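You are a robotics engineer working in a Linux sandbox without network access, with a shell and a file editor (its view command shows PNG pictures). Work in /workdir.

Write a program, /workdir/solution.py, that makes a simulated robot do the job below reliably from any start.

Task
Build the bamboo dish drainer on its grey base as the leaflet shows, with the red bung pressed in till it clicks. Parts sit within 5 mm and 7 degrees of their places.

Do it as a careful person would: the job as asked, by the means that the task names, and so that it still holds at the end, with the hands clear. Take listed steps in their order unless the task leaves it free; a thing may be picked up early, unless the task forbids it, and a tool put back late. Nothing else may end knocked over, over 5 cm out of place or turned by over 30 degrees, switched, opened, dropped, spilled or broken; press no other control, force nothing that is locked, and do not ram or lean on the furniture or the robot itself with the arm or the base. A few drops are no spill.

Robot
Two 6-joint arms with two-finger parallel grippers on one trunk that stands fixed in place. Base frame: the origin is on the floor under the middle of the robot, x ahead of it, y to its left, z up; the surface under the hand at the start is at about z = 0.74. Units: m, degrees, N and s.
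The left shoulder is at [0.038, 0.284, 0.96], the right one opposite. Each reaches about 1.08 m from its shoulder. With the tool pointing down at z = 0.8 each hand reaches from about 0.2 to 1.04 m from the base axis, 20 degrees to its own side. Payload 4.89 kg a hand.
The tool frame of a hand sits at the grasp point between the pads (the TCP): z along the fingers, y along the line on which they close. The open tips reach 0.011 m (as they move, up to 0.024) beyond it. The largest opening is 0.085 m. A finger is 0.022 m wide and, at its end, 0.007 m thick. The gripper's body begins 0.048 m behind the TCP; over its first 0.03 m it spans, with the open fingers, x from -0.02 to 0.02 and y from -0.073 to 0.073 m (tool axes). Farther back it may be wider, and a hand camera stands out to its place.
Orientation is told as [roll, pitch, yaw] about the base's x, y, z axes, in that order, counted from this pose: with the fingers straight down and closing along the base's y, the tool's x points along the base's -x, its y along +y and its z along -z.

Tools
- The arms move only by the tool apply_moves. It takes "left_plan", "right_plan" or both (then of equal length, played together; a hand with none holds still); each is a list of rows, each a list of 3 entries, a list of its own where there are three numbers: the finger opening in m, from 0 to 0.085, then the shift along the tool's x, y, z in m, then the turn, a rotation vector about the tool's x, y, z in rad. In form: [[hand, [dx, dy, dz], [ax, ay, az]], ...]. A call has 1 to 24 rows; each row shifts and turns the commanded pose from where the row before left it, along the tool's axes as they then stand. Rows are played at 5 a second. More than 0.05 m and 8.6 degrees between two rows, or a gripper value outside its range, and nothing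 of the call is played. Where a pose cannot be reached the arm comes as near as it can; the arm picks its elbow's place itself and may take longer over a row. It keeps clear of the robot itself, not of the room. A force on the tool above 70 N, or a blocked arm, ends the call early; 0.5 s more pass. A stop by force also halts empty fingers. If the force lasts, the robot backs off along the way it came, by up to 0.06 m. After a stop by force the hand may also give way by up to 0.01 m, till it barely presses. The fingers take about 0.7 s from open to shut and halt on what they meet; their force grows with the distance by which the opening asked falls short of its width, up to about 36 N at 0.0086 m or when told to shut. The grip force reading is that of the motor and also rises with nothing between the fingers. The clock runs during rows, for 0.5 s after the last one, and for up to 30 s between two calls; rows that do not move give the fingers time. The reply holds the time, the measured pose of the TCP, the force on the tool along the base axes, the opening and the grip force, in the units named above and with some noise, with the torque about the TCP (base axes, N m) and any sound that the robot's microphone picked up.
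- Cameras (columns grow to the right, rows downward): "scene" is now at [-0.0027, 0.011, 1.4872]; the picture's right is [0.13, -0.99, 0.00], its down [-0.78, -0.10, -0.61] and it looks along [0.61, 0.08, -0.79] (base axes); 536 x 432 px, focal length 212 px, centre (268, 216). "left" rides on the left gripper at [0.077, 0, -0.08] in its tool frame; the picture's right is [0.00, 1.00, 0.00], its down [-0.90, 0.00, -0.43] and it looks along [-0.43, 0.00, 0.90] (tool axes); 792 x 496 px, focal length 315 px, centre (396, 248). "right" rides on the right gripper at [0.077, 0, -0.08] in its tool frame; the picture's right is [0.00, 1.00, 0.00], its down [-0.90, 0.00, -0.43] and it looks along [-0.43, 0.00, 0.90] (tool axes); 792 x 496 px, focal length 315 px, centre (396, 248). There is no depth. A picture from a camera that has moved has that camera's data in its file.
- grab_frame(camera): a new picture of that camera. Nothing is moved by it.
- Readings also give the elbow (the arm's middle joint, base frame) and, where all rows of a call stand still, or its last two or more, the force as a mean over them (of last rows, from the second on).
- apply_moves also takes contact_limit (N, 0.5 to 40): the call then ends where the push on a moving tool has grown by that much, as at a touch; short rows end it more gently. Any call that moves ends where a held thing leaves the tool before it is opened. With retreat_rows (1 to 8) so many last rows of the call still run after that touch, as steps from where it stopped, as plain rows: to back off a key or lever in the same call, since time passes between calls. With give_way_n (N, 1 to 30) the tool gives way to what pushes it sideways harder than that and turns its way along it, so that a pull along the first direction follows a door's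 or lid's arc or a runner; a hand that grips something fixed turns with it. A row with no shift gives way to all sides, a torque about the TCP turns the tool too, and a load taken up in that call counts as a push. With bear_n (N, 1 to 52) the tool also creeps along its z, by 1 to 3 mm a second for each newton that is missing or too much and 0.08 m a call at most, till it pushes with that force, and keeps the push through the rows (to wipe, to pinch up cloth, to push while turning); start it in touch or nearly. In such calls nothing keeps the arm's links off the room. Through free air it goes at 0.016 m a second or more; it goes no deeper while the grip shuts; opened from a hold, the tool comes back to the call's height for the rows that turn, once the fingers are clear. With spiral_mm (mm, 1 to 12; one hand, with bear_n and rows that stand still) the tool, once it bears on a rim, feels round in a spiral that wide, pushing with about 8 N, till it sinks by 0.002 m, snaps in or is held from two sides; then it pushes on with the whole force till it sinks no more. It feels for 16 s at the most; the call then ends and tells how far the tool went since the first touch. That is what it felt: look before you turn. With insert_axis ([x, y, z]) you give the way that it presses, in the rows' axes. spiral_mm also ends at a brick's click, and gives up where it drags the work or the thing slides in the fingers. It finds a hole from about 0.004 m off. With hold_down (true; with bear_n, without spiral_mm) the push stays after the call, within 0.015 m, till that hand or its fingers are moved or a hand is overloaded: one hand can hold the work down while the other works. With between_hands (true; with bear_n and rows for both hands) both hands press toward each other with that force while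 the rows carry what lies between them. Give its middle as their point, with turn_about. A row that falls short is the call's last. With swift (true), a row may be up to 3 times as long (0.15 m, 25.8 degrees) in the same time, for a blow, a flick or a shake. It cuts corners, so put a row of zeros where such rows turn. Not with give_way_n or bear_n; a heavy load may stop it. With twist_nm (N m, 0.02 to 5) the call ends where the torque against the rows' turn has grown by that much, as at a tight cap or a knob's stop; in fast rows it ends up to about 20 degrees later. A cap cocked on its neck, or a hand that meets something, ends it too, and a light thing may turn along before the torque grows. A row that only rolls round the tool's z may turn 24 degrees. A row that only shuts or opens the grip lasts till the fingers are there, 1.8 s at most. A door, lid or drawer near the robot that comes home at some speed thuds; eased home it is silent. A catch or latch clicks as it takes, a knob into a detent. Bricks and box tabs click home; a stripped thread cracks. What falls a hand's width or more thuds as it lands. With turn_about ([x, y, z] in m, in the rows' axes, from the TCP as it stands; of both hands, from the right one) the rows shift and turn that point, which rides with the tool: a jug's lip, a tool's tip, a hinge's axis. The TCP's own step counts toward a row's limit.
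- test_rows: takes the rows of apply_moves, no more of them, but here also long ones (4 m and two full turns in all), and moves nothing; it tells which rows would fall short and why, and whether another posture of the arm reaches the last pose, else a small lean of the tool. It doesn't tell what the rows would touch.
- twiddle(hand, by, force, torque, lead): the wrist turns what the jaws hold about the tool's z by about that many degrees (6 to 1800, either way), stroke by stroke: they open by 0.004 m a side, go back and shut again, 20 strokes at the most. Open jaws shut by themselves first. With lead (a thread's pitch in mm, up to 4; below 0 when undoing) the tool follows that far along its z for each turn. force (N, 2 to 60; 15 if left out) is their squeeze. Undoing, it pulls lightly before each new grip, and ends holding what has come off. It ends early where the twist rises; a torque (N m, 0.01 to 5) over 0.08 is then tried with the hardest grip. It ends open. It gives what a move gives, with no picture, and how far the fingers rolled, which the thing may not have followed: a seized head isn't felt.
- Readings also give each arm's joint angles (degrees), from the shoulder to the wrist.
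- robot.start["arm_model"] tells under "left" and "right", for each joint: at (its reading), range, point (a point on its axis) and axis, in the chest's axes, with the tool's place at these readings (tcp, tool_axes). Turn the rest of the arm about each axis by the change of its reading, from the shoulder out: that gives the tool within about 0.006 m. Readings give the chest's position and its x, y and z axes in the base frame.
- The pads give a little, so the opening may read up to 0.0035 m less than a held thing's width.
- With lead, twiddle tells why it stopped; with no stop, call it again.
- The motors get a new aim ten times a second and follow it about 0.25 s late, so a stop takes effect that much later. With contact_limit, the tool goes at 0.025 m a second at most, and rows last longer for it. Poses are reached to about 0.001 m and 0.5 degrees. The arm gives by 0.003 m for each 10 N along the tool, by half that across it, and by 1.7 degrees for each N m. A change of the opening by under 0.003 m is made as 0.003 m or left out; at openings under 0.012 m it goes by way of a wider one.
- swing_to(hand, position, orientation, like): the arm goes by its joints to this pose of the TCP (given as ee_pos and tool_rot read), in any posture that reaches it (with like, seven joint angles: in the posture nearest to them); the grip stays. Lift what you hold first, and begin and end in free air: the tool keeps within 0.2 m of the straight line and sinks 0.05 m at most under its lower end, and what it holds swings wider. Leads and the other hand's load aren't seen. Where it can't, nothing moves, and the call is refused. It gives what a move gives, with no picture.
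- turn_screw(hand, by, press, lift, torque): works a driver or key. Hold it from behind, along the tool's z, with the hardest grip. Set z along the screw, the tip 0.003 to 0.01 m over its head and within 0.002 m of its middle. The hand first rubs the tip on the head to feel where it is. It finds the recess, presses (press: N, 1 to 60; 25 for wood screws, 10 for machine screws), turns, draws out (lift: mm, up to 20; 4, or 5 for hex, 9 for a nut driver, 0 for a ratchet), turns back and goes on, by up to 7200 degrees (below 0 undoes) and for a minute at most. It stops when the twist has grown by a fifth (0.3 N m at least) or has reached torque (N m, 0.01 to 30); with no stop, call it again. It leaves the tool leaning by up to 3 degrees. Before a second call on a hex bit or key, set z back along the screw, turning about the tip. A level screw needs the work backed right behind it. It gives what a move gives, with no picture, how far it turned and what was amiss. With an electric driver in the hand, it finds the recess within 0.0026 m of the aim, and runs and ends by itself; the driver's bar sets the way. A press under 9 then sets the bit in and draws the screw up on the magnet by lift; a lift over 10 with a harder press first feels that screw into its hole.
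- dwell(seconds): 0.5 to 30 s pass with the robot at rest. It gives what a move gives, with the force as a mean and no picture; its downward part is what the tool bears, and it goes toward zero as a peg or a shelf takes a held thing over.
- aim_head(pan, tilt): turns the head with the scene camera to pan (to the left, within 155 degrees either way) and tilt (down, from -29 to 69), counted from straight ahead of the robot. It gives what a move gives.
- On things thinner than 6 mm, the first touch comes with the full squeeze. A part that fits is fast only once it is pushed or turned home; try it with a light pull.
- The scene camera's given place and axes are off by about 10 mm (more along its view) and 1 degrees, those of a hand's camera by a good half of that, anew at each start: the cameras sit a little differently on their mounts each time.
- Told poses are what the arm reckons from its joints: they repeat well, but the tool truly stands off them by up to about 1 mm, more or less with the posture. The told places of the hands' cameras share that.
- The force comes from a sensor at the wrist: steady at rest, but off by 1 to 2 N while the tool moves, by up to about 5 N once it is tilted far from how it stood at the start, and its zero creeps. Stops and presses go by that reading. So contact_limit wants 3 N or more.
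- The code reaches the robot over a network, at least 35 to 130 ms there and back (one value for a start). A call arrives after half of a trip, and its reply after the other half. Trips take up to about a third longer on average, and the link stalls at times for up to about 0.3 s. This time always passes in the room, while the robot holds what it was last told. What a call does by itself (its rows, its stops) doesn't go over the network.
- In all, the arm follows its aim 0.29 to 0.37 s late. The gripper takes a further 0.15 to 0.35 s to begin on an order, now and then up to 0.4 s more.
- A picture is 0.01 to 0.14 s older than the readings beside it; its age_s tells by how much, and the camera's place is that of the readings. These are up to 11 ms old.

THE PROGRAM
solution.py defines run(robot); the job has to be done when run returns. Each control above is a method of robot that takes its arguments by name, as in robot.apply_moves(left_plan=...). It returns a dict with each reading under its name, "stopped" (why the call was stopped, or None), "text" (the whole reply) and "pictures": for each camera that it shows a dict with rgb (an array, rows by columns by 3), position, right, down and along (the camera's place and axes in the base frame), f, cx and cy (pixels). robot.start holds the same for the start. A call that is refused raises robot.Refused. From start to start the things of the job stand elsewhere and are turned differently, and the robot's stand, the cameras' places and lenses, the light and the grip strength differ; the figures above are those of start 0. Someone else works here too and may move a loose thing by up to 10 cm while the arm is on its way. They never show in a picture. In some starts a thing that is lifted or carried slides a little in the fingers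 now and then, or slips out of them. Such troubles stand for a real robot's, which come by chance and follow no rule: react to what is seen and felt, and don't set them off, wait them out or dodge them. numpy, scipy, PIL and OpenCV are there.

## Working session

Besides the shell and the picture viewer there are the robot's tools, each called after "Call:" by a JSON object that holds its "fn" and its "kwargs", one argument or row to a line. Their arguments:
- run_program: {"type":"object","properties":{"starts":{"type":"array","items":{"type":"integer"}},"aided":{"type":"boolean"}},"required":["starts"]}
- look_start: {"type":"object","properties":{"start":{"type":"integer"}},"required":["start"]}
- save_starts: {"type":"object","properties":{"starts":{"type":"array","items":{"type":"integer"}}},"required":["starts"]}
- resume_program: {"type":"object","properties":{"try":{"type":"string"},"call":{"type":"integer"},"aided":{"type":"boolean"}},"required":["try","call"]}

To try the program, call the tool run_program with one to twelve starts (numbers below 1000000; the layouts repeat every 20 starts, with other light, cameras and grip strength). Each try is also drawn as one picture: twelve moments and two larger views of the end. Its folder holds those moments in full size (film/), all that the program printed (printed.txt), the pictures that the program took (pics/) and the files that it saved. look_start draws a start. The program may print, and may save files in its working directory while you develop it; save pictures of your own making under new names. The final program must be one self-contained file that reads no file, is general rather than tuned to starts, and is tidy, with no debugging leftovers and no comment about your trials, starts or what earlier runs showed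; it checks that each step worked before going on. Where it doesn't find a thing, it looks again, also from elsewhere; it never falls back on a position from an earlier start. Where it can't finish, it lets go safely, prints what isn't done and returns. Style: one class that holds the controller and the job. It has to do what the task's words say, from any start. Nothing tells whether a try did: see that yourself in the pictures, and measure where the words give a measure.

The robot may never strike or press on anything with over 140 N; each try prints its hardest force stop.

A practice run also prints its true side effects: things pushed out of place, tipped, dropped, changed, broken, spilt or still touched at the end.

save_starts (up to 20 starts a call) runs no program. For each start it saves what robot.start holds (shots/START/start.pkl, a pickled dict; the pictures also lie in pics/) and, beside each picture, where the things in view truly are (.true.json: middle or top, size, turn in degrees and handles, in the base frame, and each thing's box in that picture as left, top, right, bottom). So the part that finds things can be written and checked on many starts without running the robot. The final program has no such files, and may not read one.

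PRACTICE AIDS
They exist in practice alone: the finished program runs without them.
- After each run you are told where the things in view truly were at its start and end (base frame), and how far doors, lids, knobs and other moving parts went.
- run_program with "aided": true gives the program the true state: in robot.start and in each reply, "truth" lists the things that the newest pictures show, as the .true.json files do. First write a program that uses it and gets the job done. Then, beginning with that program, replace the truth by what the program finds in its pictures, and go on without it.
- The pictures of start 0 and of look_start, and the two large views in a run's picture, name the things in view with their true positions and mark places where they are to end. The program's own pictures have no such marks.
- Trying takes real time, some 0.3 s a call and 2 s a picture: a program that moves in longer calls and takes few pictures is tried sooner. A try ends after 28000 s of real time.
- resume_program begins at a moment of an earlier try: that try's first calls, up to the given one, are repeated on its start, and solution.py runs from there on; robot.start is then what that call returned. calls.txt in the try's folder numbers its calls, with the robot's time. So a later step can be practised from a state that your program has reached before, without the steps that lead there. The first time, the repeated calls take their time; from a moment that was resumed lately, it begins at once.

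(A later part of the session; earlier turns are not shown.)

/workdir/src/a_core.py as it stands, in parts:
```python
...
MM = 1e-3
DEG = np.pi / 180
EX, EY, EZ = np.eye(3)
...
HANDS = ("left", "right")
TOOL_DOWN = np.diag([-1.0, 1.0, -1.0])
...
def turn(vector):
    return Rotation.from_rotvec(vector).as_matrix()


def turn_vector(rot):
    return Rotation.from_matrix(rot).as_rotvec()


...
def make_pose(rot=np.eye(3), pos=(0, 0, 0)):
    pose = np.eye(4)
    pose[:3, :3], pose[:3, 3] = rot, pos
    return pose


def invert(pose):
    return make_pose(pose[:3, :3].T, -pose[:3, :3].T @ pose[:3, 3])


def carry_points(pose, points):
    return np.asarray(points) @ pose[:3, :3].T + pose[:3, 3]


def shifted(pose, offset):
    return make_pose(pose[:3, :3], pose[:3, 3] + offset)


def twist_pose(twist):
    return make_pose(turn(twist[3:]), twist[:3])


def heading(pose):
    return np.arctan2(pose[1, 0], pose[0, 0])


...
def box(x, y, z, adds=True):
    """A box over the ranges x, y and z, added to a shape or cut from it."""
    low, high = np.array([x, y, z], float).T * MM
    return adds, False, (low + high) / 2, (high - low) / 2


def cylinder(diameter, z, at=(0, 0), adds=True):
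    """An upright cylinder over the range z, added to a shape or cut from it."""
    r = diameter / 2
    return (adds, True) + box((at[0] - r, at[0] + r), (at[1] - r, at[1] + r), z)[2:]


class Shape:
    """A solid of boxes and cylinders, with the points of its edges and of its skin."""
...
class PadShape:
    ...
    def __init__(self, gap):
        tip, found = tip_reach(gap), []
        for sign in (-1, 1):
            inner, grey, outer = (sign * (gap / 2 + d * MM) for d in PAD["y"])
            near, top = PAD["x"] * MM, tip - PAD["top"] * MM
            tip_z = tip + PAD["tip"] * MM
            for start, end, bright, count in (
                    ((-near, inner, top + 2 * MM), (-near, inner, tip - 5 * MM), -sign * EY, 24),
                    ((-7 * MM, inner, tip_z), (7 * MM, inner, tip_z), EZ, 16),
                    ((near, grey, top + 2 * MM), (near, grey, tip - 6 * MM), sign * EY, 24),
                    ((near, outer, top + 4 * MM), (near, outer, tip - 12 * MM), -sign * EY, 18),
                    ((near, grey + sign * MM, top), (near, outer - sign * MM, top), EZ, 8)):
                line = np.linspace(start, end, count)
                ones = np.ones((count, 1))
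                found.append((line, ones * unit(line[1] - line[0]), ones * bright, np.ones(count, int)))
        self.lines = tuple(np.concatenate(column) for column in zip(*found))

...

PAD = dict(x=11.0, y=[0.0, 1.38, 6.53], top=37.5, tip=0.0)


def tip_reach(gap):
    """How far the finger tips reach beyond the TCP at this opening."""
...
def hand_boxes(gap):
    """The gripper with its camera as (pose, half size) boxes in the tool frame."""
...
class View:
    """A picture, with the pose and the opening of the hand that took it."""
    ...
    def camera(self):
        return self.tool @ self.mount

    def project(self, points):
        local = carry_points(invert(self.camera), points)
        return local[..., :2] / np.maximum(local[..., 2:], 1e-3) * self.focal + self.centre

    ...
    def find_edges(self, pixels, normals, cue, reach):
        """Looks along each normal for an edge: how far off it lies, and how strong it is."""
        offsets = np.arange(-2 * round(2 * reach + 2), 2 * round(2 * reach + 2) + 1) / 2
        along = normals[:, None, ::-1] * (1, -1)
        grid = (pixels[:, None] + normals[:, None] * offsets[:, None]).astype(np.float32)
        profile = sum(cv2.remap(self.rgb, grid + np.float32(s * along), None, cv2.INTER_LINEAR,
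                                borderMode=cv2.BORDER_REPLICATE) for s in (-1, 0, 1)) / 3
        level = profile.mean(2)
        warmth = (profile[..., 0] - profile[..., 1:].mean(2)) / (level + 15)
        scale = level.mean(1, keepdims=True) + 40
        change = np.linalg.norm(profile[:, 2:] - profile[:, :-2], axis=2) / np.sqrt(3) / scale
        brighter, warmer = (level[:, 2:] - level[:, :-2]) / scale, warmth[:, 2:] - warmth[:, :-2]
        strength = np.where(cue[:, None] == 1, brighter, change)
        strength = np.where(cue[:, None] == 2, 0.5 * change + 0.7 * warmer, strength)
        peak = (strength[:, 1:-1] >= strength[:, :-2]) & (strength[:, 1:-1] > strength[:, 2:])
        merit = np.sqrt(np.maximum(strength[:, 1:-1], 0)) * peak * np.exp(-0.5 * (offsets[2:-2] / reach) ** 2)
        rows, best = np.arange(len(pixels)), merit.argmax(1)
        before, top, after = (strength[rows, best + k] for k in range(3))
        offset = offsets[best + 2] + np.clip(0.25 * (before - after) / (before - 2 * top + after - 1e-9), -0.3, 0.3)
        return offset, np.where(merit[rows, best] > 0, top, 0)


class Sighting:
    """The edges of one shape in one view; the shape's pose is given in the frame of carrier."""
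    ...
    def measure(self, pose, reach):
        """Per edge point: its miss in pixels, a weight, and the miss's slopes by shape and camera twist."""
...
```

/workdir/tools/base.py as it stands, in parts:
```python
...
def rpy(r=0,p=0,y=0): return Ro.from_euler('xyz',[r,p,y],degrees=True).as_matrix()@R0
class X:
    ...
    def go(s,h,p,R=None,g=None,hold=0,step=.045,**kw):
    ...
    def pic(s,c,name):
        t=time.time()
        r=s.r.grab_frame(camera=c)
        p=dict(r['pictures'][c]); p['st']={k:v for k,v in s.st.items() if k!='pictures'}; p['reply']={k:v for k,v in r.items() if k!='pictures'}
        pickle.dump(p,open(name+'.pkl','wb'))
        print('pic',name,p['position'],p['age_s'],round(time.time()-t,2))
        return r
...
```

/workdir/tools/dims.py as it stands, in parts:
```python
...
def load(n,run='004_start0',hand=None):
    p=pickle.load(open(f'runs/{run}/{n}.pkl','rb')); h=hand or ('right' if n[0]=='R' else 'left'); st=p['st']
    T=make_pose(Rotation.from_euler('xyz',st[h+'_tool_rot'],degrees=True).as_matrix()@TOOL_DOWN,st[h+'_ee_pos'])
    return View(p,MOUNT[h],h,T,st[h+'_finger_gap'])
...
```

View /workdir/v/a.png

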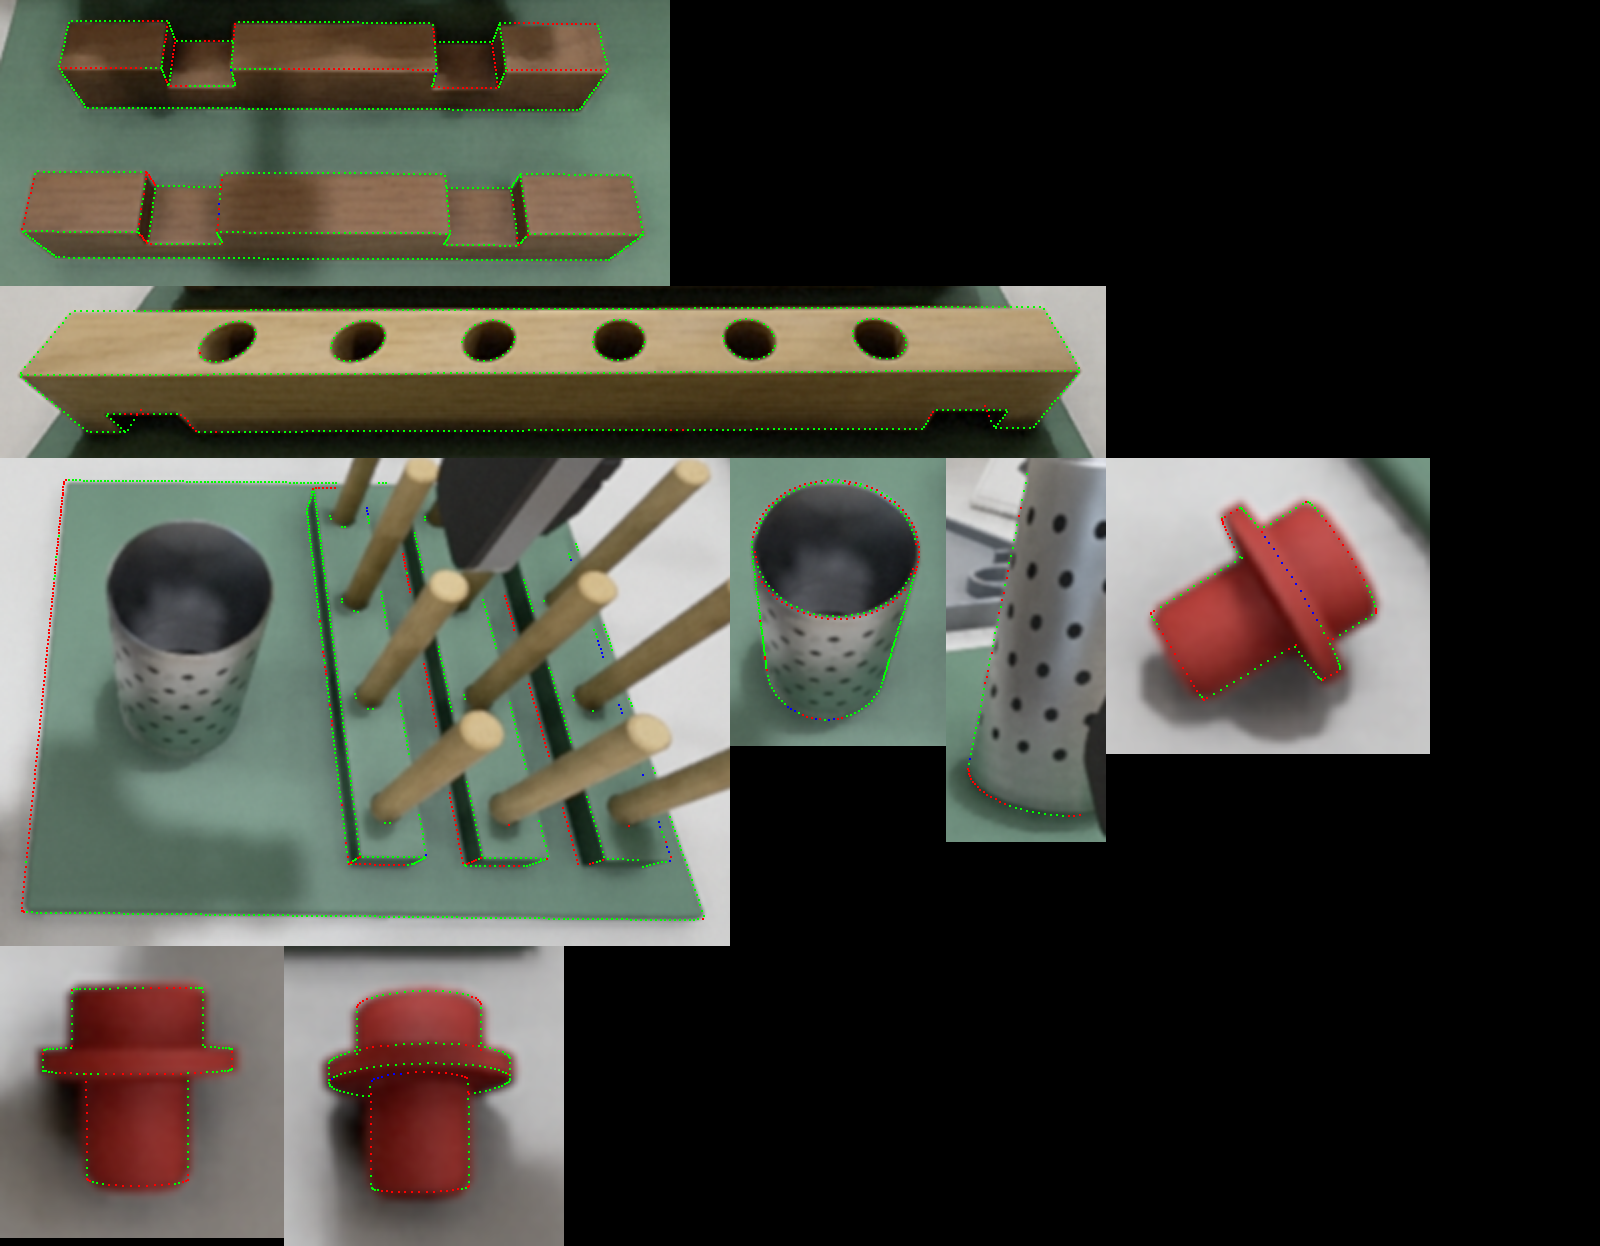

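```bash
cd /workdir; cat tools/base.py > solution.py; cat >> solution.py <<'E'
def run(robot):
    x=X(robot)
    x.go('left',[.6,.2,.85],rpy(),g=.03,hold=3)
    def step(d,n=1,hold=0,**kw):
        r=robot.apply_moves(left_plan=[[.03,[-d[0]/1000/n,d[1]/1000/n,-d[2]/1000/n],[0,0,0]]]*n+[[.03,[0,0,0],[0,0,0]]]*hold,**kw)
        c[:]+=d
        print(c,(np.array(r['left_ee_pos'])-p0)*1000-c,r['left_tool_rot'],r['left_force'],r['time_s'],r['stopped']); return r
    p0=np.array(x.st['left_ee_pos']); c=np.zeros(3)
    for i in range(3): step([0,0,0])
    for d in ([0,.25,0],[0,-.25,0],[.25,0,0],[-.25,0,0]):
        print()
        for i in range(7): step(d)
    print()
    for i in range(8): step([0,0,-3])
    print()
    for i in range(4): step([0,0,6])
    print(robot.test_rows(left_plan=[[.03,[-.5,0,0],[0,0,0]],[.03,[.5,0,0],[0,0,0]]]))
    print(robot.test_rows(left_plan=[[.03,[-.01,0,0],[0,0,0]]]))
    r=step([0,0,-110],n=12,contact_limit=4); print(r['text']); print(r.keys())
    r=step([0,0,0],hold=2)
    r=step([0,0,5],hold=2)
    r=step([0,0,0],hold=10,bear_n=8); print(r['text'])
    r=step([0,0,0],hold=2)
    r=step([0,0,5],hold=2)
    r=step([0,0,0],hold=2,bear_n=8)
    r=step([0,10,0],n=4,bear_n=8); print(r['text'])
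    r=step([0,0,50],n=2,hold=2)
    x.st=r; x.go('left',[.6,.2,.9],rpy()); x.pic('left','after')
E
```

```text
(no output)
```

Call:
{"fn": "run_program", "kwargs": {
  "starts": [0]
}}

```text
start 0: the program ran to its end; ended at 56 s after 57 calls; force stops 0; side effects: none; picture: runs/005_start0/film.png
truly, at the start (base frame, m): notched drainer foot middle [0.58, 0.417, 0.76], turned -90.0 degrees; drilled drainer rail middle [0.6, 0.521, 0.761], turned 0.0 degrees; notched drainer foot middle [0.58, 0.365, 0.76], turned -90.0 degrees; drilled drainer rail middle [0.6, 0.469, 0.761], turned 0.0 degrees; plate peg middle [0.705, -0.202, 0.799], turned -90.0 degrees; plate peg middle [0.705, -0.252, 0.799], turned -90.0 degrees; plate peg middle [0.657, -0.152, 0.799], turned -90.0 degrees; plate peg middle [0.657, -0.202, 0.799], turned -90.0 degrees; plate peg middle [0.657, -0.252, 0.799], turned -90.0 degrees; tall glass post middle [0.705, -0.152, 0.823], turned -90.0 degrees; plate peg middle [0.657, -0.302, 0.799], turned -90.0 degrees; plate peg middle [0.609, -0.152, 0.799], turned -90.0 degrees; plate peg middle [0.609, -0.202, 0.799], turned -90.0 degrees; plate peg middle [0.609, -0.252, 0.799], turned -90.0 degrees; plate peg middle [0.609, -0.302, 0.799], turned -90.0 degrees; tall glass post middle [0.705, -0.302, 0.823], turned -90.0 degrees
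truly, at the end (base frame, m): notched drainer foot middle [0.58, 0.417, 0.76], turned -90.0 degrees; drilled drainer rail middle [0.6, 0.521, 0.761], turned 0.0 degrees; notched drainer foot middle [0.58, 0.365, 0.76], turned -90.0 degrees; drilled drainer rail middle [0.6, 0.469, 0.761], turned 0.0 degrees; plate peg middle [0.705, -0.202, 0.799], turned -90.0 degrees; plate peg middle [0.705, -0.252, 0.799], turned -90.0 degrees; plate peg middle [0.657, -0.152, 0.799], turned -90.0 degrees; plate peg middle [0.657, -0.202, 0.799], turned -90.0 degrees; plate peg middle [0.657, -0.252, 0.799], turned -90.0 degrees; tall glass post middle [0.705, -0.152, 0.823], turned -90.0 degrees; plate peg middle [0.657, -0.302, 0.799], turned -90.0 degrees; plate peg middle [0.609, -0.152, 0.799], turned -90.0 degrees; plate peg middle [0.609, -0.202, 0.799], turned -90.0 degrees; plate peg middle [0.609, -0.252, 0.799], turned -90.0 degrees; plate peg middle [0.609, -0.302, 0.799], turned -90.0 degrees; tall glass post middle [0.705, -0.302, 0.823], turned -90.0 degrees
 row 10 (left hand)', 'pictures'])
[   0.    0. -110.] [ 0.1 -0.1 29.4] [0.0, -0.1, 0.0] [0.4, -0.3, 0.5] 44.5 None
[   0.    0. -105.] [ 0.  -0.2 28.7] [0.0, -0.1, 0.0] [-0.5, -0.3, -0.3] 45.8 None
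[   0.    0. -105.] [ 0.  -0.2 24.3] [0.0, 0.0, 0.0] [-1.7, 0.8, 8.1] 48.6 None
time_s: 48.6
left_ee_pos: [0.6004, 0.2, 0.7692]
left_tool_rot: [0.0, 0.0, 0.0]
left_force: [-1.7, 0.8, 8.1]
left_mean force: [-1.37, 0.72, 6.67]
left_wrist_torque: [-0.02, 0.07, 0.03]
left_finger_gap: 0.0299
left_grip_force: 0.1
left_joint angles: [8.9, 32.2, 0.0, 109.8, 142.0, 90.0, 8.8]
left_elbow: [0.2831, 0.3781, 1.32]
right_ee_pos: [0.5615, -0.3564, 1.0401]
right_tool_rot: [0.0, 0.0, 0.1]
right_force: [0.8, 0.8, 0.5]
right_mean force: [0.7, 0.9, 0.91]
right_wrist_torque: [-0.13, 0.12, -0.01]
right_finger_gap: 0.0852
right_grip_force: 0.1
right_joint angles: [-8.1, 1.3, 0.0, 104.0, 105.2, 90.0, -8.2]
right_elbow: [0.0701, -0.414, 1.385]
left joints allow a turn about the tool's z of: [180.0, -160.0]
chest position: [-0.0004, -0.0001, 0.9602]
chest axes: [[1.0, 0.0, 0.0002], [0.0, 1.0, 0.0], [-0.0002, 0.0, 1.0]]
head pan, tilt: [7.5, 52.3]
[   0.    0. -105.] [ 0.  -0.2 24.3] [0.0, 0.0, 0.0] [-1.7, 0.8, 8.0] 49.9 None
[   0.    0. -100.] [-0.2 -0.1 20.9] [0.0, -0.1, 0.0] [-0.1, -0.1, 0.1] 51.1 None
[   0.    0. -100.] [-0.1 -0.2 19.3] [0.0, 0.0, 0.0] [-2.1, 0.5, 10.3] 52.4 None
[   0.   10. -100.] [ 0.2 -2.4 19. ] [-0.5, -0.1, 0.0] [0.5, -5.9, 6.2] 53.8 None
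time_s: 53.8
left_ee_pos: [0.6006, 0.2078, 0.7689]
left_tool_rot: [-0.5, -0.1, 0.0]
left_force: [0.5, -5.9, 6.2]
left_wrist_torque: [-0.08, -0.01, 0.06]
left_finger_gap: 0.0304
left_grip_force: 2.3
left_joint angles: [7.9, 31.9, 0.0, 110.4, 142.5, 89.5, 7.9]
left_elbow: [0.281, 0.3821, 1.3211]
right_ee_pos: [0.5616, -0.3565, 1.04]
right_tool_rot: [0.0, 0.0, 0.1]
right_force: [0.6, 0.9, 0.8]
right_wrist_torque: [-0.14, 0.1, -0.01]
right_finger_gap: 0.0852
right_grip_force: 0.0
right_joint angles: [-8.1, 1.3, 0.0, 104.0, 105.2, 90.0, -8.2]
right_elbow: [0.0701, -0.414, 1.385]
left joints allow a turn about the tool's z of: [180.0, -160.0]
chest position: [-0.0003, -0.0003, 0.9602]
chest axes: [[1.0, 0.0, 0.0001], [0.0, 1.0, 0.0002], [-0.0001, -0.0002, 1.0]]
head pan, tilt: [7.5, 52.3]
[  0.  10. -50.] [-0.4 -0.5 15.6] [0.1, 0.0, 0.0] [-0.4, -0.3, -0.5] 55.3 None
go left [0.6 0.2 0.9] err [-0.2  0.3  0.1] [ 0.1    -0.1     0.0001] F [0.0, -0.3, -0.3] gap 0.0299 0.0 None [] t 56.3 1.15
pic after [0.5222 0.1999 0.9813] 0.032 1.12
```

```bash
cd /workdir; grep -vE '^(right_|chest|head|left_elbow|left_joint|left_grip|left_finger)' runs/005_start0/printed.txt | cut -c1-400
```

```text
go left [0.6  0.2  0.85] err [ 0.4  0.2 -0.1] [ 0.  -0.1  0. ] F [-0.2, -0.1, -0.1] gap 0.0299 0.1 None [] t 2.1 2.34
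[0. 0. 0.] [0.  0.  0.1] [0.0, -0.1, 0.0] [0.0, -0.1, -0.1] 2.9 None
[0. 0. 0.] [0.  0.1 0. ] [0.0, -0.1, 0.0] [0.0, 0.0, -0.2] 3.8 None
[0. 0. 0.] [0. 0. 0.] [0.0, -0.1, 0.0] [-0.1, -0.2, -0.2] 4.6 None

[0.   0.25 0.  ] [ 0.   -0.15  0.  ] [0.0, -0.1, 0.0] [0.0, -0.2, 0.0] 5.5 None
[0.  0.5 0. ] [ 0.  -0.5  0. ] [0.0, -0.1, 0.0] [-0.2, 0.0, 0.0] 6.3 None
[0.   0.75 0.  ] [ 0.   -0.75  0.  ] [0.0, -0.1, 0.0] [-0.1, -0.1, -0.1] 7.2 None
[0. 1. 0.] [-0.3  0.1  0. ] [0.0, -0.1, 0.0] [-0.4, -0.3, 0.2] 8.0 None
[0.   1.25 0.  ] [-0.2  -0.25  0.  ] [0.0, -0.1, 0.0] [-0.1, -0.1, 0.1] 8.8 None
[0.  1.5 0. ] [-0.2 -0.5  0. ] [0.0, -0.1, 0.0] [-0.2, -0.2, 0.2] 9.7 None
[0.   1.75 0.  ] [-0.2  -0.75  0.  ] [0.0, -0.1, 0.0] [-0.1, -0.1, 0.1] 10.5 None

[0.  1.5 0. ] [-0.2 -0.5  0. ] [0.0, -0.1, 0.0] [-0.2, -0.2, 0.1] 11.4 None
[0.   1.25 0.  ] [-0.2  -0.25  0.  ] [0.0, -0.1, 0.0] [-0.3, -0.3, 0.1] 12.2 None
[0. 1. 0.] [-0.2  0.   0. ] [0.0, -0.1, 0.0] [-0.1, -0.1, 0.1] 13.1 None
[0.   0.75 0.  ] [-0.2   0.25  0.  ] [0.0, -0.1, 0.0] [0.1, -0.4, 0.0] 14.0 None
[0.  0.5 0. ] [ 0.  -0.6  0.1] [0.0, -0.1, 0.0] [0.2, 0.1, 0.0] 14.8 None
[0.   0.25 0.  ] [ 0.   -0.25  0.1 ] [0.0, -0.1, 0.0] [0.1, 0.0, 0.1] 15.7 None
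[0. 0. 0.] [ 0.  -0.1  0.1] [0.0, -0.1, 0.0] [0.1, 0.0, 0.1] 16.5 None

[0.25 0.   0.  ] [-0.25 -0.1   0.1 ] [0.0, -0.1, 0.0] [0.0, 0.1, 0.0] 17.4 None
[0.5 0.  0. ] [-0.5  0.   0.1] [0.0, -0.1, 0.0] [0.0, 0.2, 0.1] 18.2 None
[0.75 0.   0.  ] [-0.75 -0.1   0.1 ] [0.0, -0.1, 0.0] [0.0, 0.1, -0.1] 19.1 None
[1. 0. 0.] [-1.  -0.1  0.1] [0.0, -0.1, 0.0] [-0.1, 0.1, 0.0] 19.9 None
[1.25 0.   0.  ] [ 0.15 -0.1   0.1 ] [0.0, -0.1, 0.0] [-0.1, 0.3, -0.1] 20.8 None
[1.5 0.  0. ] [-0.2 -0.1  0. ] [0.0, -0.1, 0.0] [0.0, 0.1, 0.0] 21.6 None
[1.75 0.   0.  ] [-0.45 -0.1   0.  ] [0.0, -0.1, 0.0] [-0.1, 0.1, -0.1] 22.4 None

[1.5 0.  0. ] [-0.2 -0.1  0. ] [0.0, -0.1, 0.0] [-0.1, 0.4, 0.2] 23.3 None
[1.25 0.   0.  ] [ 0.05 -0.1   0.  ] [0.0, -0.1, 0.0] [-0.2, 0.3, -0.1] 24.4 None
[1. 0. 0.] [ 0.3 -0.1  0. ] [0.0, -0.1, 0.0] [-0.1, 0.1, -0.2] 25.2 None
[0.75 0.   0.  ] [-0.85  0.    0.2 ] [0.0, -0.1, 0.0] [0.0, 0.0, -0.2] 26.1 None
[0.5 0.  0. ] [-0.5  0.1  0.2] [0.0, -0.1, 0.0] [-0.1, 0.3, -0.1] 26.9 None
[0.25 0.   0.  ] [-0.25  0.    0.2 ] [0.0, -0.1, 0.0] [-0.1, 0.2, -0.2] 27.8 None
[0. 0. 0.] [0.  0.  0.2] [0.0, -0.1, 0.0] [0.1, 0.3, 0.0] 28.6 None

[ 0.  0. -3.] [ 0.2 -0.1 -0. ] [0.0, 0.0, 0.0] [-0.2, -0.2, 0.1] 29.5 None
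[ 0.  0. -6.] [ 0.1 -0.1  0.1] [0.0, -0.1, 0.0] [0.1, -0.3, 0.7] 30.4 None
[ 0.  0. -9.] [ 0.1 -0.1 -0.1] [0.0, -0.1, 0.0] [0.0, 0.0, 0.2] 31.2 None
[  0.   0. -12.] [ 0.1 -0.1 -0.4] [0.0, 0.0, 0.0] [-0.2, -0.3, 0.3] 32.0 None
[  0.   0. -15.] [-0.1 -0.2 -0.1] [0.0, 0.0, 0.0] [-0.1, 0.1, 0.0] 32.9 None
[  0.   0. -18.] [-0.2 -0.1  0.4] [0.0, 0.0, 0.0] [-0.3, -0.2, 0.5] 33.7 None
[  0.   0. -21.] [0.  0.2 0.5] [0.0, -0.1, 0.0] [-0.2, -0.1, 0.4] 34.6 None
[  0.   0. -24.] [-0.1 -0.1  0.5] [0.0, -0.1, 0.0] [-0.1, -0.3, 0.4] 35.4 None

[  0.   0. -18.] [-0.4  0.  -0.1] [0.0, 0.0, 0.0] [0.2, 0.1, -0.2] 36.3 None
[  0.   0. -12.] [-0.3 -0.2  0.4] [0.0, -0.1, 0.0] [-0.2, -0.1, -0.5] 37.1 None
[ 0.  0. -6.] [-0.4  0.  -0.1] [0.0, -0.1, 0.0] [0.3, 0.0, -0.3] 38.0 None
[0. 0. 0.] [-0.5 -0.1  0.3] [0.0, -0.1, 0.0] [0.2, -0.3, -0.4] 38.9 None
{'stopped': None, 'text': 'left hand would fall short: row 1, 2 (row 1: joint 3 at its end (1 is at the shoulder); short by 0.15 m and 0.0 degrees; another posture of the arm reaches the last pose)', 'left hand would fall short': 'row 1, 2 (row 1: joint 3 at its end (1 is at the shoulder); short by 0.15 m and 0.0 degrees; another posture of the arm reaches the last pose)', 'pictures': {}}
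{'stopped': None, 'text': 'every row is in reach', 'every row is in reach': '', 'pictures': {}}
[   0.    0. -110.] [ 0.2 -0.1 29.4] [0.0, 0.0, 0.0] [0.3, -0.2, 1.0] 43.3 stopped in row 10 (left hand): the force on the tool changed by as much as was asked; the commanded pose now lies on the row's line, as far along as the tool got
time_s: 43.3
left_ee_pos: [0.6006, 0.2001, 0.7693]
left_tool_rot: [0.0, 0.0, 0.0]
left_force: [0.3, -0.2, 1.0]
left_wrist_torque: [0.01, 0.0, 0.03]
left joints allow a turn about the tool's z of: [180.0, -160.0]
stopped in row 10 (left hand): the force on the tool changed by as much as was asked; the commanded pose now lies on the row's line, as far along as the tool got
dict_keys(['stopped', 'text', 'time_s', 'left_ee_pos', 'left_tool_rot', 'left_force', 'left_wrist_torque', 'left_finger_gap', 'left_grip_force', 'left_joint angles', 'left_elbow', 'right_ee_pos', 'right_tool_rot', 'right_force', 'right_wrist_torque', 'right_finger_gap', 'right_grip_force', 'right_joint angles', 'right_elbow', "left joints allow a turn about the tool's z of", 'chest position', 'che
[   0.    0. -110.] [ 0.1 -0.1 29.4] [0.0, -0.1, 0.0] [0.4, -0.3, 0.5] 44.5 None
[   0.    0. -105.] [ 0.  -0.2 28.7] [0.0, -0.1, 0.0] [-0.5, -0.3, -0.3] 45.8 None
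[   0.    0. -105.] [ 0.  -0.2 24.3] [0.0, 0.0, 0.0] [-1.7, 0.8, 8.1] 48.6 None
time_s: 48.6
left_ee_pos: [0.6004, 0.2, 0.7692]
left_tool_rot: [0.0, 0.0, 0.0]
left_force: [-1.7, 0.8, 8.1]
left_mean force: [-1.37, 0.72, 6.67]
left_wrist_torque: [-0.02, 0.07, 0.03]
left joints allow a turn about the tool's z of: [180.0, -160.0]
[   0.    0. -105.] [ 0.  -0.2 24.3] [0.0, 0.0, 0.0] [-1.7, 0.8, 8.0] 49.9 None
[   0.    0. -100.] [-0.2 -0.1 20.9] [0.0, -0.1, 0.0] [-0.1, -0.1, 0.1] 51.1 None
[   0.    0. -100.] [-0.1 -0.2 19.3] [0.0, 0.0, 0.0] [-2.1, 0.5, 10.3] 52.4 None
[   0.   10. -100.] [ 0.2 -2.4 19. ] [-0.5, -0.1, 0.0] [0.5, -5.9, 6.2] 53.8 None
time_s: 53.8
left_ee_pos: [0.6006, 0.2078, 0.7689]
left_tool_rot: [-0.5, -0.1, 0.0]
left_force: [0.5, -5.9, 6.2]
left_wrist_torque: [-0.08, -0.01, 0.06]
left joints allow a turn about the tool's z of: [180.0, -160.0]
[  0.  10. -50.] [-0.4 -0.5 15.6] [0.1, 0.0, 0.0] [-0.4, -0.3, -0.5] 55.3 None
go left [0.6 0.2 0.9] err [-0.2  0.3  0.1] [ 0.1    -0.1     0.0001] F [0.0, -0.3, -0.3] gap 0.0299 0.0 None [] t 56.3 1.15
pic after [0.5222 0.1999 0.9813] 0.032 1.12
```

```bash
cd /workdir; cat > tools/m4.py <<'E'
from dims import *
for H in 'RL':
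    vs=[load(f'{H}g{g}') for g in (85,60,30,12,0)]
    for a,b in zip(vs,vs[1:]):
        g0,g1=(cv2.cvtColor(v.rgb,cv2.COLOR_RGB2GRAY).astype('u1') for v in (a,b))
        m=np.zeros_like(g0); m[200:300]=1; m[300:480,:120]=0
        m[300:400,:150]=1; m[300:400,640:]=1
        p=cv2.goodFeaturesToTrack(g0,40,.05,6,mask=m); q,ok,_=cv2.calcOpticalFlowPyrLK(g0,g1,p,None,winSize=(15,15))
        p=p[:,0];q=q[:,0]
        d=np.c_[(p-a.centre)/a.focal,np.ones(len(p))]@a.camera[:3,:3].T; X=a.camera[:3,3]+d*((.755-a.camera[2,3])/d[:,2])[:,None]
        print(H,'seen',np.median(q-p,0),'by reading',np.median(b.project(X)-p,0),(b.tool-a.tool)[:3,3]*1000)
E
python3 tools/m4.py
```

```text
R seen [ 0.092 -0.028] by reading [ 0.151 -0.064] [0.  0.  0.1]
R seen [ 0.142 -0.529] by reading [-0.157 -0.355] [-0.1  1.   0.8]
R seen [-0.254 -1.428] by reading [-0.15  -1.503] [1.1 0.1 0.1]
R seen [1.757 1.238] by reading [1.648 1.324] [-1.  -1.1  0. ]
L seen [ 0.145 -0.036] by reading [ 0. -0.] [0. 0. 0.]
L seen [2.98  0.396] by reading [2.658 0.468] [ 0.1 -0.9 -1.1]
L seen [-7.061 -1.036] by reading [-6.722 -0.566] [-0.1  1.1  1. ]
L seen [5.848 1.404] by reading [5.634 0.607] [ 0.3 -0.8 -0.1]
```

```bash
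cd /workdir; python3 - <<'E'
s=open('src/a_core.py').read()
s=s.replace("""        warmth = (profile[..., 0] - profile[..., 1:].mean(2)) / (level + 15)
""","""        warmth = profile[..., 0] - profile[..., 1:].mean(2)
""").replace("""        brighter, warmer = (level[:, 2:] - level[:, :-2]) / scale, warmth[:, 2:] - warmth[:, :-2]
""","""        brighter, warmer = ((v[:, 2:] - v[:, :-2]) / scale for v in (level, warmth))
""").replace("0.5 * change + 0.7 * warmer","0.5 * change + warmer")
s=s.replace("""            inner, grey, outer = (sign * (gap / 2 + d * MM) for d in PAD["y"])
            near, top = PAD["x"] * MM, tip - PAD["top"] * MM
            tip_z = tip + PAD["tip"] * MM
""","""            inner, grey, outer = (sign * (gap / 2 + d * MM) for d in (0, 1.38, 6.53))
            near, top = 11 * MM, tip - 37.5 * MM
""").replace("tip_z","tip").replace("PAD = dict(x=11.0, y=[0.0, 1.38, 6.53], top=37.5, tip=0.0)\n\n\n","")
s+='''

def robust(miss, weight, reach):
    """Weights of edge points; neighbours share their errors, so each counts for little."""
    return 0.5 * weight / (1 + (miss / (0.4 * reach)) ** 2)


def pose_offset(pose, origin):
    return np.r_[pose[:3, 3] - origin[:3, 3], turn_vector(pose[:3, :3] @ origin[:3, :3].T)]


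def fit_pose(shape, pose, looks, spread, reaches=(4, 3, 2, 1.5, 1.5), expected=None):
    """Moves a shape onto its edges in the looks, each (view, boxes that may hide it, carrier).

    spread tells how far it may be from the expected pose, along and about the carrier's axes.
    Returns the pose, the share of edge points that were met, and their number.
    """
    expected = pose if expected is None else expected
    stiffness = np.diag(1 / np.square(spread))
    for step, reach in enumerate(reaches):
        if step in (0, 2, 5):
            sightings = [Sighting(view, shape, pose, boxes, carrier) for view, boxes, carrier in looks]
        miss, weight, slopes, _ = (np.concatenate(c) for c in zip(*(s.measure(pose, reach) for s in sightings)))
        axes = np.kron(np.eye(2), pose[:3, :3])
        weighted = slopes.T * robust(miss, weight, reach)
        twist = np.linalg.solve(weighted @ slopes + axes.T @ stiffness @ axes,
                                weighted @ miss - axes.T @ stiffness @ pose_offset(pose, expected))
        pose = pose @ twist_pose(twist)
    met = (abs(miss - slopes @ twist) < 1.0) * np.minimum(2 * weight, 1)
    return pose, met.sum() / max(len(met), 1), len(met)


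# ---------------------------------------------------------------- the things on the table

FOOT_PLACES = (0.140, -0.070)
RAIL_PLACES = (0.042, -0.042)
HOLE_PLACES = (0.080, 0.048, 0.016, -0.016, -0.048, -0.080)
RACK_PLACES = [(x, y) for x in (-0.048, 0, 0.048) for y in (0.075, 0.025, -0.025, -0.075)]
RING, SOCKET = (29.8, -130.7), (-49.9, -132.8)
TRAY_FLOOR, MAT_TOP = 0.006, 0.008

TRAY = Shape([box((-90.5, 90.5), (-174, 174), (0, 15.5)), box((-85, 85), (-170, 170), (6, 15.5), False)]
             + [box(sorted((s * 59.2, s * 76.7)), sorted((y / MM + t * 10, y / MM + t * 13.2)), (6, 14))
                for y in FOOT_PLACES for s in (-1, 1) for t in (-1, 1)]
             + [cylinder(63.6, (6, 15.4), RING), cylinder(57.6, (6, 15.4), RING, False),
                cylinder(25.4, (6, 14.5), SOCKET), cylinder(18.5, (6, 14.5), SOCKET, False)])
RACK = Shape([box((-196, 80), (-115, 115), (0, 7.5))]
             + [box((x - 13, x + 13), (-95, 95), (7.5, 24)) for x in (-48, 0, 48)], "green", 4)
BUNG = Shape([cylinder(17.4, (-8, 0)), cylinder(25, (0, 3)), cylinder(13.8, (3, 17))], "red", 1.2)
FOOT = Shape([box((-83.7, 83.7), (-8.9, 8.9), (-12, 12))]
             + [box((x - 10.5, x + 10.5), (-8.9, 8.9), (2, 12), False) for x in (-42, 42)], "dark wood", 2)
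RAIL = Shape([box((-124.6, 124.6), (-10, 10), (-13, 13))]
             + [box((x - 9.5, x + 9.5), (-10, 10), (-13, -4), False) for x in (-105, 105)]
             + [cylinder(12.8, (-5, 13), (x / MM, 0), False) for x in HOLE_PLACES], "bamboo", 2)
PEG = Shape([cylinder(11.9, (-50, 49.6))], "bamboo", 1.5)
POST = Shape([cylinder(11.9, (-74.5, 50.5)), cylinder(17, (50.5, 74.5))], "bamboo", 1.5)
CUP = Shape([cylinder(55.5, (-47.5, 47.5)), cylinder(53.5, (-45.5, 47.5), adds=False)], "steel")
'''
open('src/a_core.py','w').write(s)
E
cat > /tmp/exp1.py <<'E'

import pickle
np.set_printoptions(precision=2,suppress=True,linewidth=200)
M0=make_pose(Rotation.from_matrix([[0,-.9026,-.4305],[1,0,0],[0,-.4305,.9026]]).as_matrix(),[.077,0,-.08])
MOUNT={'left':M0@twist_pose(np.r_[np.array([.519,-5.742,6.367])*MM,np.array([-.117,-.173,.17])*DEG]),'right':M0@twist_pose(np.r_[np.array([3.654,2.752,12.142])*MM,np.array([-.62,.155,-.599])*DEG])}
def down(p,yaw=0,pitch=0): return make_pose(turn(EZ*yaw*DEG)@turn(EY*pitch*DEG)@TOOL_DOWN,p)
class X:
    def __init__(s,r):
        s.r=r; s.st=r.start; s.aim={h:s.tool(h) for h in HANDS}; s.g={h:min(.085,s.st[h+'_finger_gap']) for h in HANDS}; s.n=0
    def tool(s,h): return make_pose(Rotation.from_euler('xyz',s.st[h+'_tool_rot'],degrees=True).as_matrix()@TOOL_DOWN,s.st[h+'_ee_pos'])
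    def go(s,h,T,g=None,rest=0,step=.045,say='',**kw):
        if g is not None: s.g[h]=g
        A=s.aim[h]; d=pose_offset(T,A); n=int(max(1,np.ceil(np.linalg.norm(d[:3])/step),np.ceil(np.linalg.norm(d[3:])/.14)))
        P=[make_pose(turn(d[3:]*i/n)@A[:3,:3],A[:3,3]+d[:3]*i/n) for i in range(n+1)]+[T]*rest
        rows=[[s.g[h],(invert(a)@b)[:3,3].tolist(),turn_vector((invert(a)@b)[:3,:3]).tolist()] for a,b in zip(P,P[1:])]
        for i in range(0,len(rows),24): s.st=s.r.apply_moves(**{h+'_plan':rows[i:i+24]},**kw)
        s.aim[h]=s.tool(h) if s.st['stopped'] or 'bear_n' in kw else T
        if say: print(say,s.tool(h)[:3,3]*1000,'F',s.st[h+'_force'],s.st[h+'_wrist_torque'],'gap',s.st[h+'_finger_gap'],s.st[h+'_grip_force'],'t',s.st['time_s'],(s.st['stopped'] or '')[:170 if 'bear_n' in kw else 30],[(k,v) for k,v in s.st.items() if 'sound' in k or 'hear' in k or 'spiral' in k or 'felt' in k])
        return s.st['stopped']
    def grip(s,h,g,say=''): s.go(h,s.aim[h],g=g,rest=1,say=say)
    def look(s,h):
        p=s.r.grab_frame(camera=h)['pictures'][h]; s.n+=1
        pickle.dump(dict(p,st={k:v for k,v in s.st.items() if k!='pictures'}),open(f'{h[0].upper()}{s.n}.pkl','wb'))
        v=View(p,MOUNT[h],h,s.tool(h),s.st[h+'_finger_gap']); return v,[(v.tool@p,x) for p,x in hand_boxes(v.gap)]
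    def settle(s,h,held,goal,tip):
        for i in range(4):
            e=(carry_points(goal,tip)-carry_points(s.tool(h)@held,tip))*[1,1,0]
            if np.linalg.norm(e)<.3*MM: break
            s.go(h,shifted(s.aim[h],e*.8))
        print('  settled',i,(carry_points(goal,tip)-carry_points(s.tool(h)@held,tip))*1000,pose_offset(s.tool(h)@held,goal)[3:]/DEG)
def bx(shape,pose): return [(pose@make_pose(pos=c),h) for c,h in shape.bounds]
REST=[.003,.003,.001,.002,.002,.03]; I=np.eye(4)
def run(robot):
    x=X(robot); h='left'
    tray=make_pose(pos=(.6298,.1077,.74))
    def move(h,shape,pose,goal,gz,g0,depth,yaw0,yaw1,others,tip,zs=.9):
        x.go(h,down([*pose[:2,3],zs],yaw0),g=g0); G=down(pose[:3,3]+[0,0,gz-.024],yaw0)
        x.go(h,G,rest=1); x.grip(h,0,'grip'); held=invert(x.tool(h))@pose
        if shape in (FOOT,RAIL): held=make_pose(TOOL_DOWN@turn(EZ*(heading(pose)-yaw0*DEG)),[held[0,3],0,held[2,3]])
        else: held[1,3]=0
        x.go(h,shifted(G,[0,0,.025]),step=.008); x.go(h,down([*pose[:2,3],zs],yaw0),say='lifted')
        goal=make_pose((down([0,0,0],yaw1)@held)[:3,:3] if shape is PEG else goal[:3,:3],goal[:3,3])
        T=goal@invert(held); x.go(h,make_pose(T[:3,:3],[*T[:2,3],zs])); x.go(h,shifted(T,[0,0,depth+.012]),rest=2)
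        v,b=x.look(h); h2,q,n=fit_pose(shape,held,[(v,b,v.tool)],[.002,.001,.001,.01,.01,.01]); print('held',pose_offset(h2,held)*[1e3,1e3,1e3,57,57,57],q,n)
        for sh,p in others:
            p2,q,n=fit_pose(sh,p,[(v,b+bx(shape,v.tool@h2),I)],REST); print('other',pose_offset(p2,p)*[1e3,1e3,1e3,57,57,57],q,n)
        held=h2; T=goal@invert(held)
        x.go(h,shifted(T,[0,0,depth+.002])); x.settle(h,held,goal,np.array(tip))
        x.go(h,shifted(x.aim[h],[0,0,-depth-.008]),step=.005,contact_limit=4,say='down'); z=((x.tool(h)@held)-goal)[2,3]; print('  above',z*1000)
        if z>depth-.003:
            x.go(h,x.aim[h],rest=2,bear_n=8,spiral_mm=3,say='spiral'); print('   ',[l for l in x.st['text'].split('\n') if not l.startswith(('left','right','chest','head','time'))]); z=((x.tool(h)@held)-goal)[2,3]; print('  above',z*1000)
        x.go(h,x.aim[h],rest=4,bear_n=8,say='bear'); print('  above',((x.tool(h)@held)-goal)[:3,3]*1000)
        x.grip(h,g0,'open'); x.go(h,make_pose(T[:3,:3],[*T[:2,3],.9 if zs<.91 else zs-.04]),rest=2)
        v,b=x.look(h); p,q,n=fit_pose(shape,goal,[(v,b,I)],[.003,.003,.003,.02,.02,.03]); print('RESULT',pose_offset(p,goal)*[1e3,1e3,1e3,57,57,57],q,n,'\n')
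        return p
    feet=[]
    for y,gy in ((.365,-.07),(.417,.14)):
        feet.append(move(h,FOOT,make_pose(pos=(.58,y,.76)),tray@make_pose(pos=(0,gy,.018)),-.006,.034,.008,0,0,[(TRAY,tray)],[0,0,0]))
    rails=[]
    for y,gx in ((.469,.042),(.521,-.042)):
        c=(feet[0][:3,3]+feet[1][:3,3])/2
        rails.append(move(h,RAIL,make_pose(pos=(.6,y,.761)),make_pose(turn(-EZ*np.pi/2),[c[0]+gx,c[1],.746+.014+.004]),-.006,.034,.019,0,-90,[(TRAY,tray)]+[(FOOT,f) for f in feet],[0,0,0]))
    x.go(h,down([.5,.4,1.0]))
    h='right'; x.go(h,down([.55,-.1,1.0]))
    x.go(h,down([.66,.14,.88]),rest=2); v,b=x.look(h); rails=[fit_pose(RAIL,p,[(v,b,I)],REST)[0] for p in rails]; print([p[:3,3]*1000 for p in rails]); x.go(h,down([.6,.1,.97]))
    for i,(px,py) in enumerate([(.609,-.152),(.609,-.202),(.609,-.252),(.609,-.302),(.657,-.202)]):
        move(h,PEG,make_pose(pos=(px,py,.799)),make_pose(pos=carry_points(rails[0],[-HOLE_PLACES[i],0,.013-.018+.05])),.02,.026,.018,0,0,[(RAIL,rails[0])],[0,0,-.05],.97)
E
cat src/a_core.py /tmp/exp1.py > solution.py; cp /tmp/exp1.py tools/exp1.py
```

```text
(no output)
```

Call:
{"fn": "run_program", "kwargs": {
  "starts": [0]
}}

```text
start 0: the program ran to its end; ended at 319 s after 166 calls; force stops 4, the hardest at 84 N; side effects: none; picture: runs/006_start0/film.png
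truly, at the start (base frame, m): notched drainer foot middle [0.58, 0.417, 0.76], turned -90.0 degrees; drilled drainer rail middle [0.6, 0.521, 0.761], turned 0.0 degrees; notched drainer foot middle [0.58, 0.365, 0.76], turned -90.0 degrees; drilled drainer rail middle [0.6, 0.469, 0.761], turned 0.0 degrees; plate peg middle [0.705, -0.202, 0.799], turned -90.0 degrees; plate peg middle [0.705, -0.252, 0.799], turned -90.0 degrees; plate peg middle [0.657, -0.152, 0.799], turned -90.0 degrees; plate peg middle [0.657, -0.202, 0.799], turned -90.0 degrees; plate peg middle [0.657, -0.252, 0.799], turned -90.0 degrees; tall glass post middle [0.705, -0.152, 0.823], turned -90.0 degrees; plate peg middle [0.657, -0.302, 0.799], turned -90.0 degrees; plate peg middle [0.609, -0.152, 0.799], turned -90.0 degrees; plate peg middle [0.609, -0.202, 0.799], turned -90.0 degrees; plate peg middle [0.609, -0.252, 0.799], turned -90.0 degrees; plate peg middle [0.609, -0.302, 0.799], turned -90.0 degrees; tall glass post middle [0.705, -0.302, 0.823], turned -90.0 degrees
truly, at the end (base frame, m): notched drainer foot middle [0.626, 0.247, 0.758], turned -90.0 degrees; drilled drainer rail middle [0.584, 0.142, 0.763], turned -90.0 degrees; notched drainer foot middle [0.627, 0.037, 0.758], turned -90.0 degrees; drilled drainer rail middle [0.669, 0.143, 0.763], turned -90.0 degrees; plate peg middle [0.7, -0.202, 0.799], turned -90.0 degrees; plate peg middle [0.654, -0.146, 0.799], turned -101.0 degrees; plate peg middle [0.625, 0.072, 0.782], turned -64.0 degrees; tall glass post middle [0.7, -0.152, 0.823], turned -90.0 degrees; plate peg middle [0.668, 0.223, 0.81], turned -79.0 degrees; plate peg middle [0.669, 0.191, 0.81], turned -79.0 degrees; plate peg middle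 [0.668, 0.159, 0.81], turned -79.0 degrees; plate peg middle [0.668, 0.126, 0.81], turned -78.0 degrees; steel cutlery pot middle [0.521, -0.249, 0.795], turned -109.0 degrees; red drain bung middle [0.428, -0.321, 0.751], turned 96.0 degrees; grey drainer base middle [0.627, 0.107, 0.748], turned -90.0 degrees; drainer leaflet middle [0.929, 0.102, 0.873], turned -85.0 degrees

open [672.2 155.6 830.4] F [0.7, -0.6, 1.5] [-0.07, 0.15, 0.01] gap 0.026 0.1 t 235.2  []
RESULT [ 0.69 -0.11 -1.14 -0.74 -0.02  0.01] 0.798247533385292 166 

grip [ 610.1 -301.2  800.7] F [1.3, 1.4, 14.3] [-0.1, 0.23, -0.02] gap 0.0121 35.8 t 243.1  []
lifted [ 609.1 -300.9  970.6] F [1.1, 0.9, -0.5] [-0.12, 0.15, -0.02] gap 0.0121 36.0 t 246.0  []
held [ 3.16  0.08  0.3   0.64  0.15 -0.01] 0.893863799061836 46
other [ 0.19 -0.23  0.18  0.   -0.08 -0.06] 0.810590111335611 537
  settled 3 [  0.08  -0.08 -31.04] [ 1.35 -0.55 -0.08]
down [672.6 124.6 839.8] F [0.3, 0.0, 0.8] [0.0, 0.07, -0.02] gap 0.0121 35.9 t 254.9 stopped in row 2 (right hand): []
  above 30.12115447243091
spiral [673.5 123.  821.5] F [1.3, -0.8, 2.0] [-0.08, 0.23, 0.02] gap 0.0121 35.4 t 273.3 stopped in row 3 (right hand): it sank and bears again, or is held from two sides; the commanded pose is now the measured one []
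    ['the right tool went since the first touch: [0.0004, -0.0023, -0.0181]', 'stops so far: 4, the hardest at 84 N', 'stopped in row 3 (right hand): it sank and bears again, or is held from two sides; the commanded pose is now the measured one']
  above 11.829790123175087
bear [673.8 122.8 820.7] F [-0.1, -2.0, 7.9] [0.03, 0.26, 0.03] gap 0.0121 35.5 t 274.9  []
  above [ 1.24 -2.99 11.03]
open [674.1 121.6 822.2] F [1.1, -3.4, 2.9] [0.12, 0.21, 0.02] gap 0.026 0.0 t 277.0  []
RESULT [ 0.84  0.48 -1.95 -0.08  0.26  0.  ] 0.7339113151382545 166 

grip [ 658.8 -201.1  800.6] F [1.2, 0.3, 15.9] [-0.1, 0.26, 0.0] gap 0.0121 35.6 t 284.3  []
lifted [ 657.3 -200.7  969.2] F [1.0, 1.0, -0.5] [-0.15, 0.14, -0.02] gap 0.0121 35.8 t 287.2  []
held [ 3.5  -0.22  0.37  0.06  0.24 -0.  ] 0.8924394376943584 44
other [ 0.28  0.65 -0.07  0.   -0.09 -0.1 ] 0.7754319046442484 538
  settled 3 [ -0.72  -1.15 -31.01] [ 1.34 -0.46 -0.09]
down [674.5  94.2 840.4] F [0.8, -0.2, 3.1] [0.07, 0.16, -0.02] gap 0.0121 35.7 t 296.4 stopped in row 3 (right hand): []
  above 30.674694708563877
spiral [677.2  94.6 838.6] F [0.3, 0.2, 5.8] [0.13, 0.13, -0.02] gap 0.0121 36.0 t 313.6  []
    ['the right tool went since the first touch: [0.0024, 0.0002, -0.0016]', 'stops so far: 4, the hardest at 84 N']
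  above 28.864126112678413
bear [677.1  93.7 838.6] F [1.2, -0.1, 6.7] [0.17, 0.23, -0.02] gap 0.0121 36.3 t 315.2  []
  above [ 3.43 -0.48 28.86]
open [676.8  93.4 839.7] F [1.3, -2.0, 2.6] [0.07, 0.25, 0.01] gap 0.026 0.1 t 317.1  []
RESULT [ 0.26 -1.17  0.37 -0.92  0.58  0.01] 0.16300529685366968 166
```

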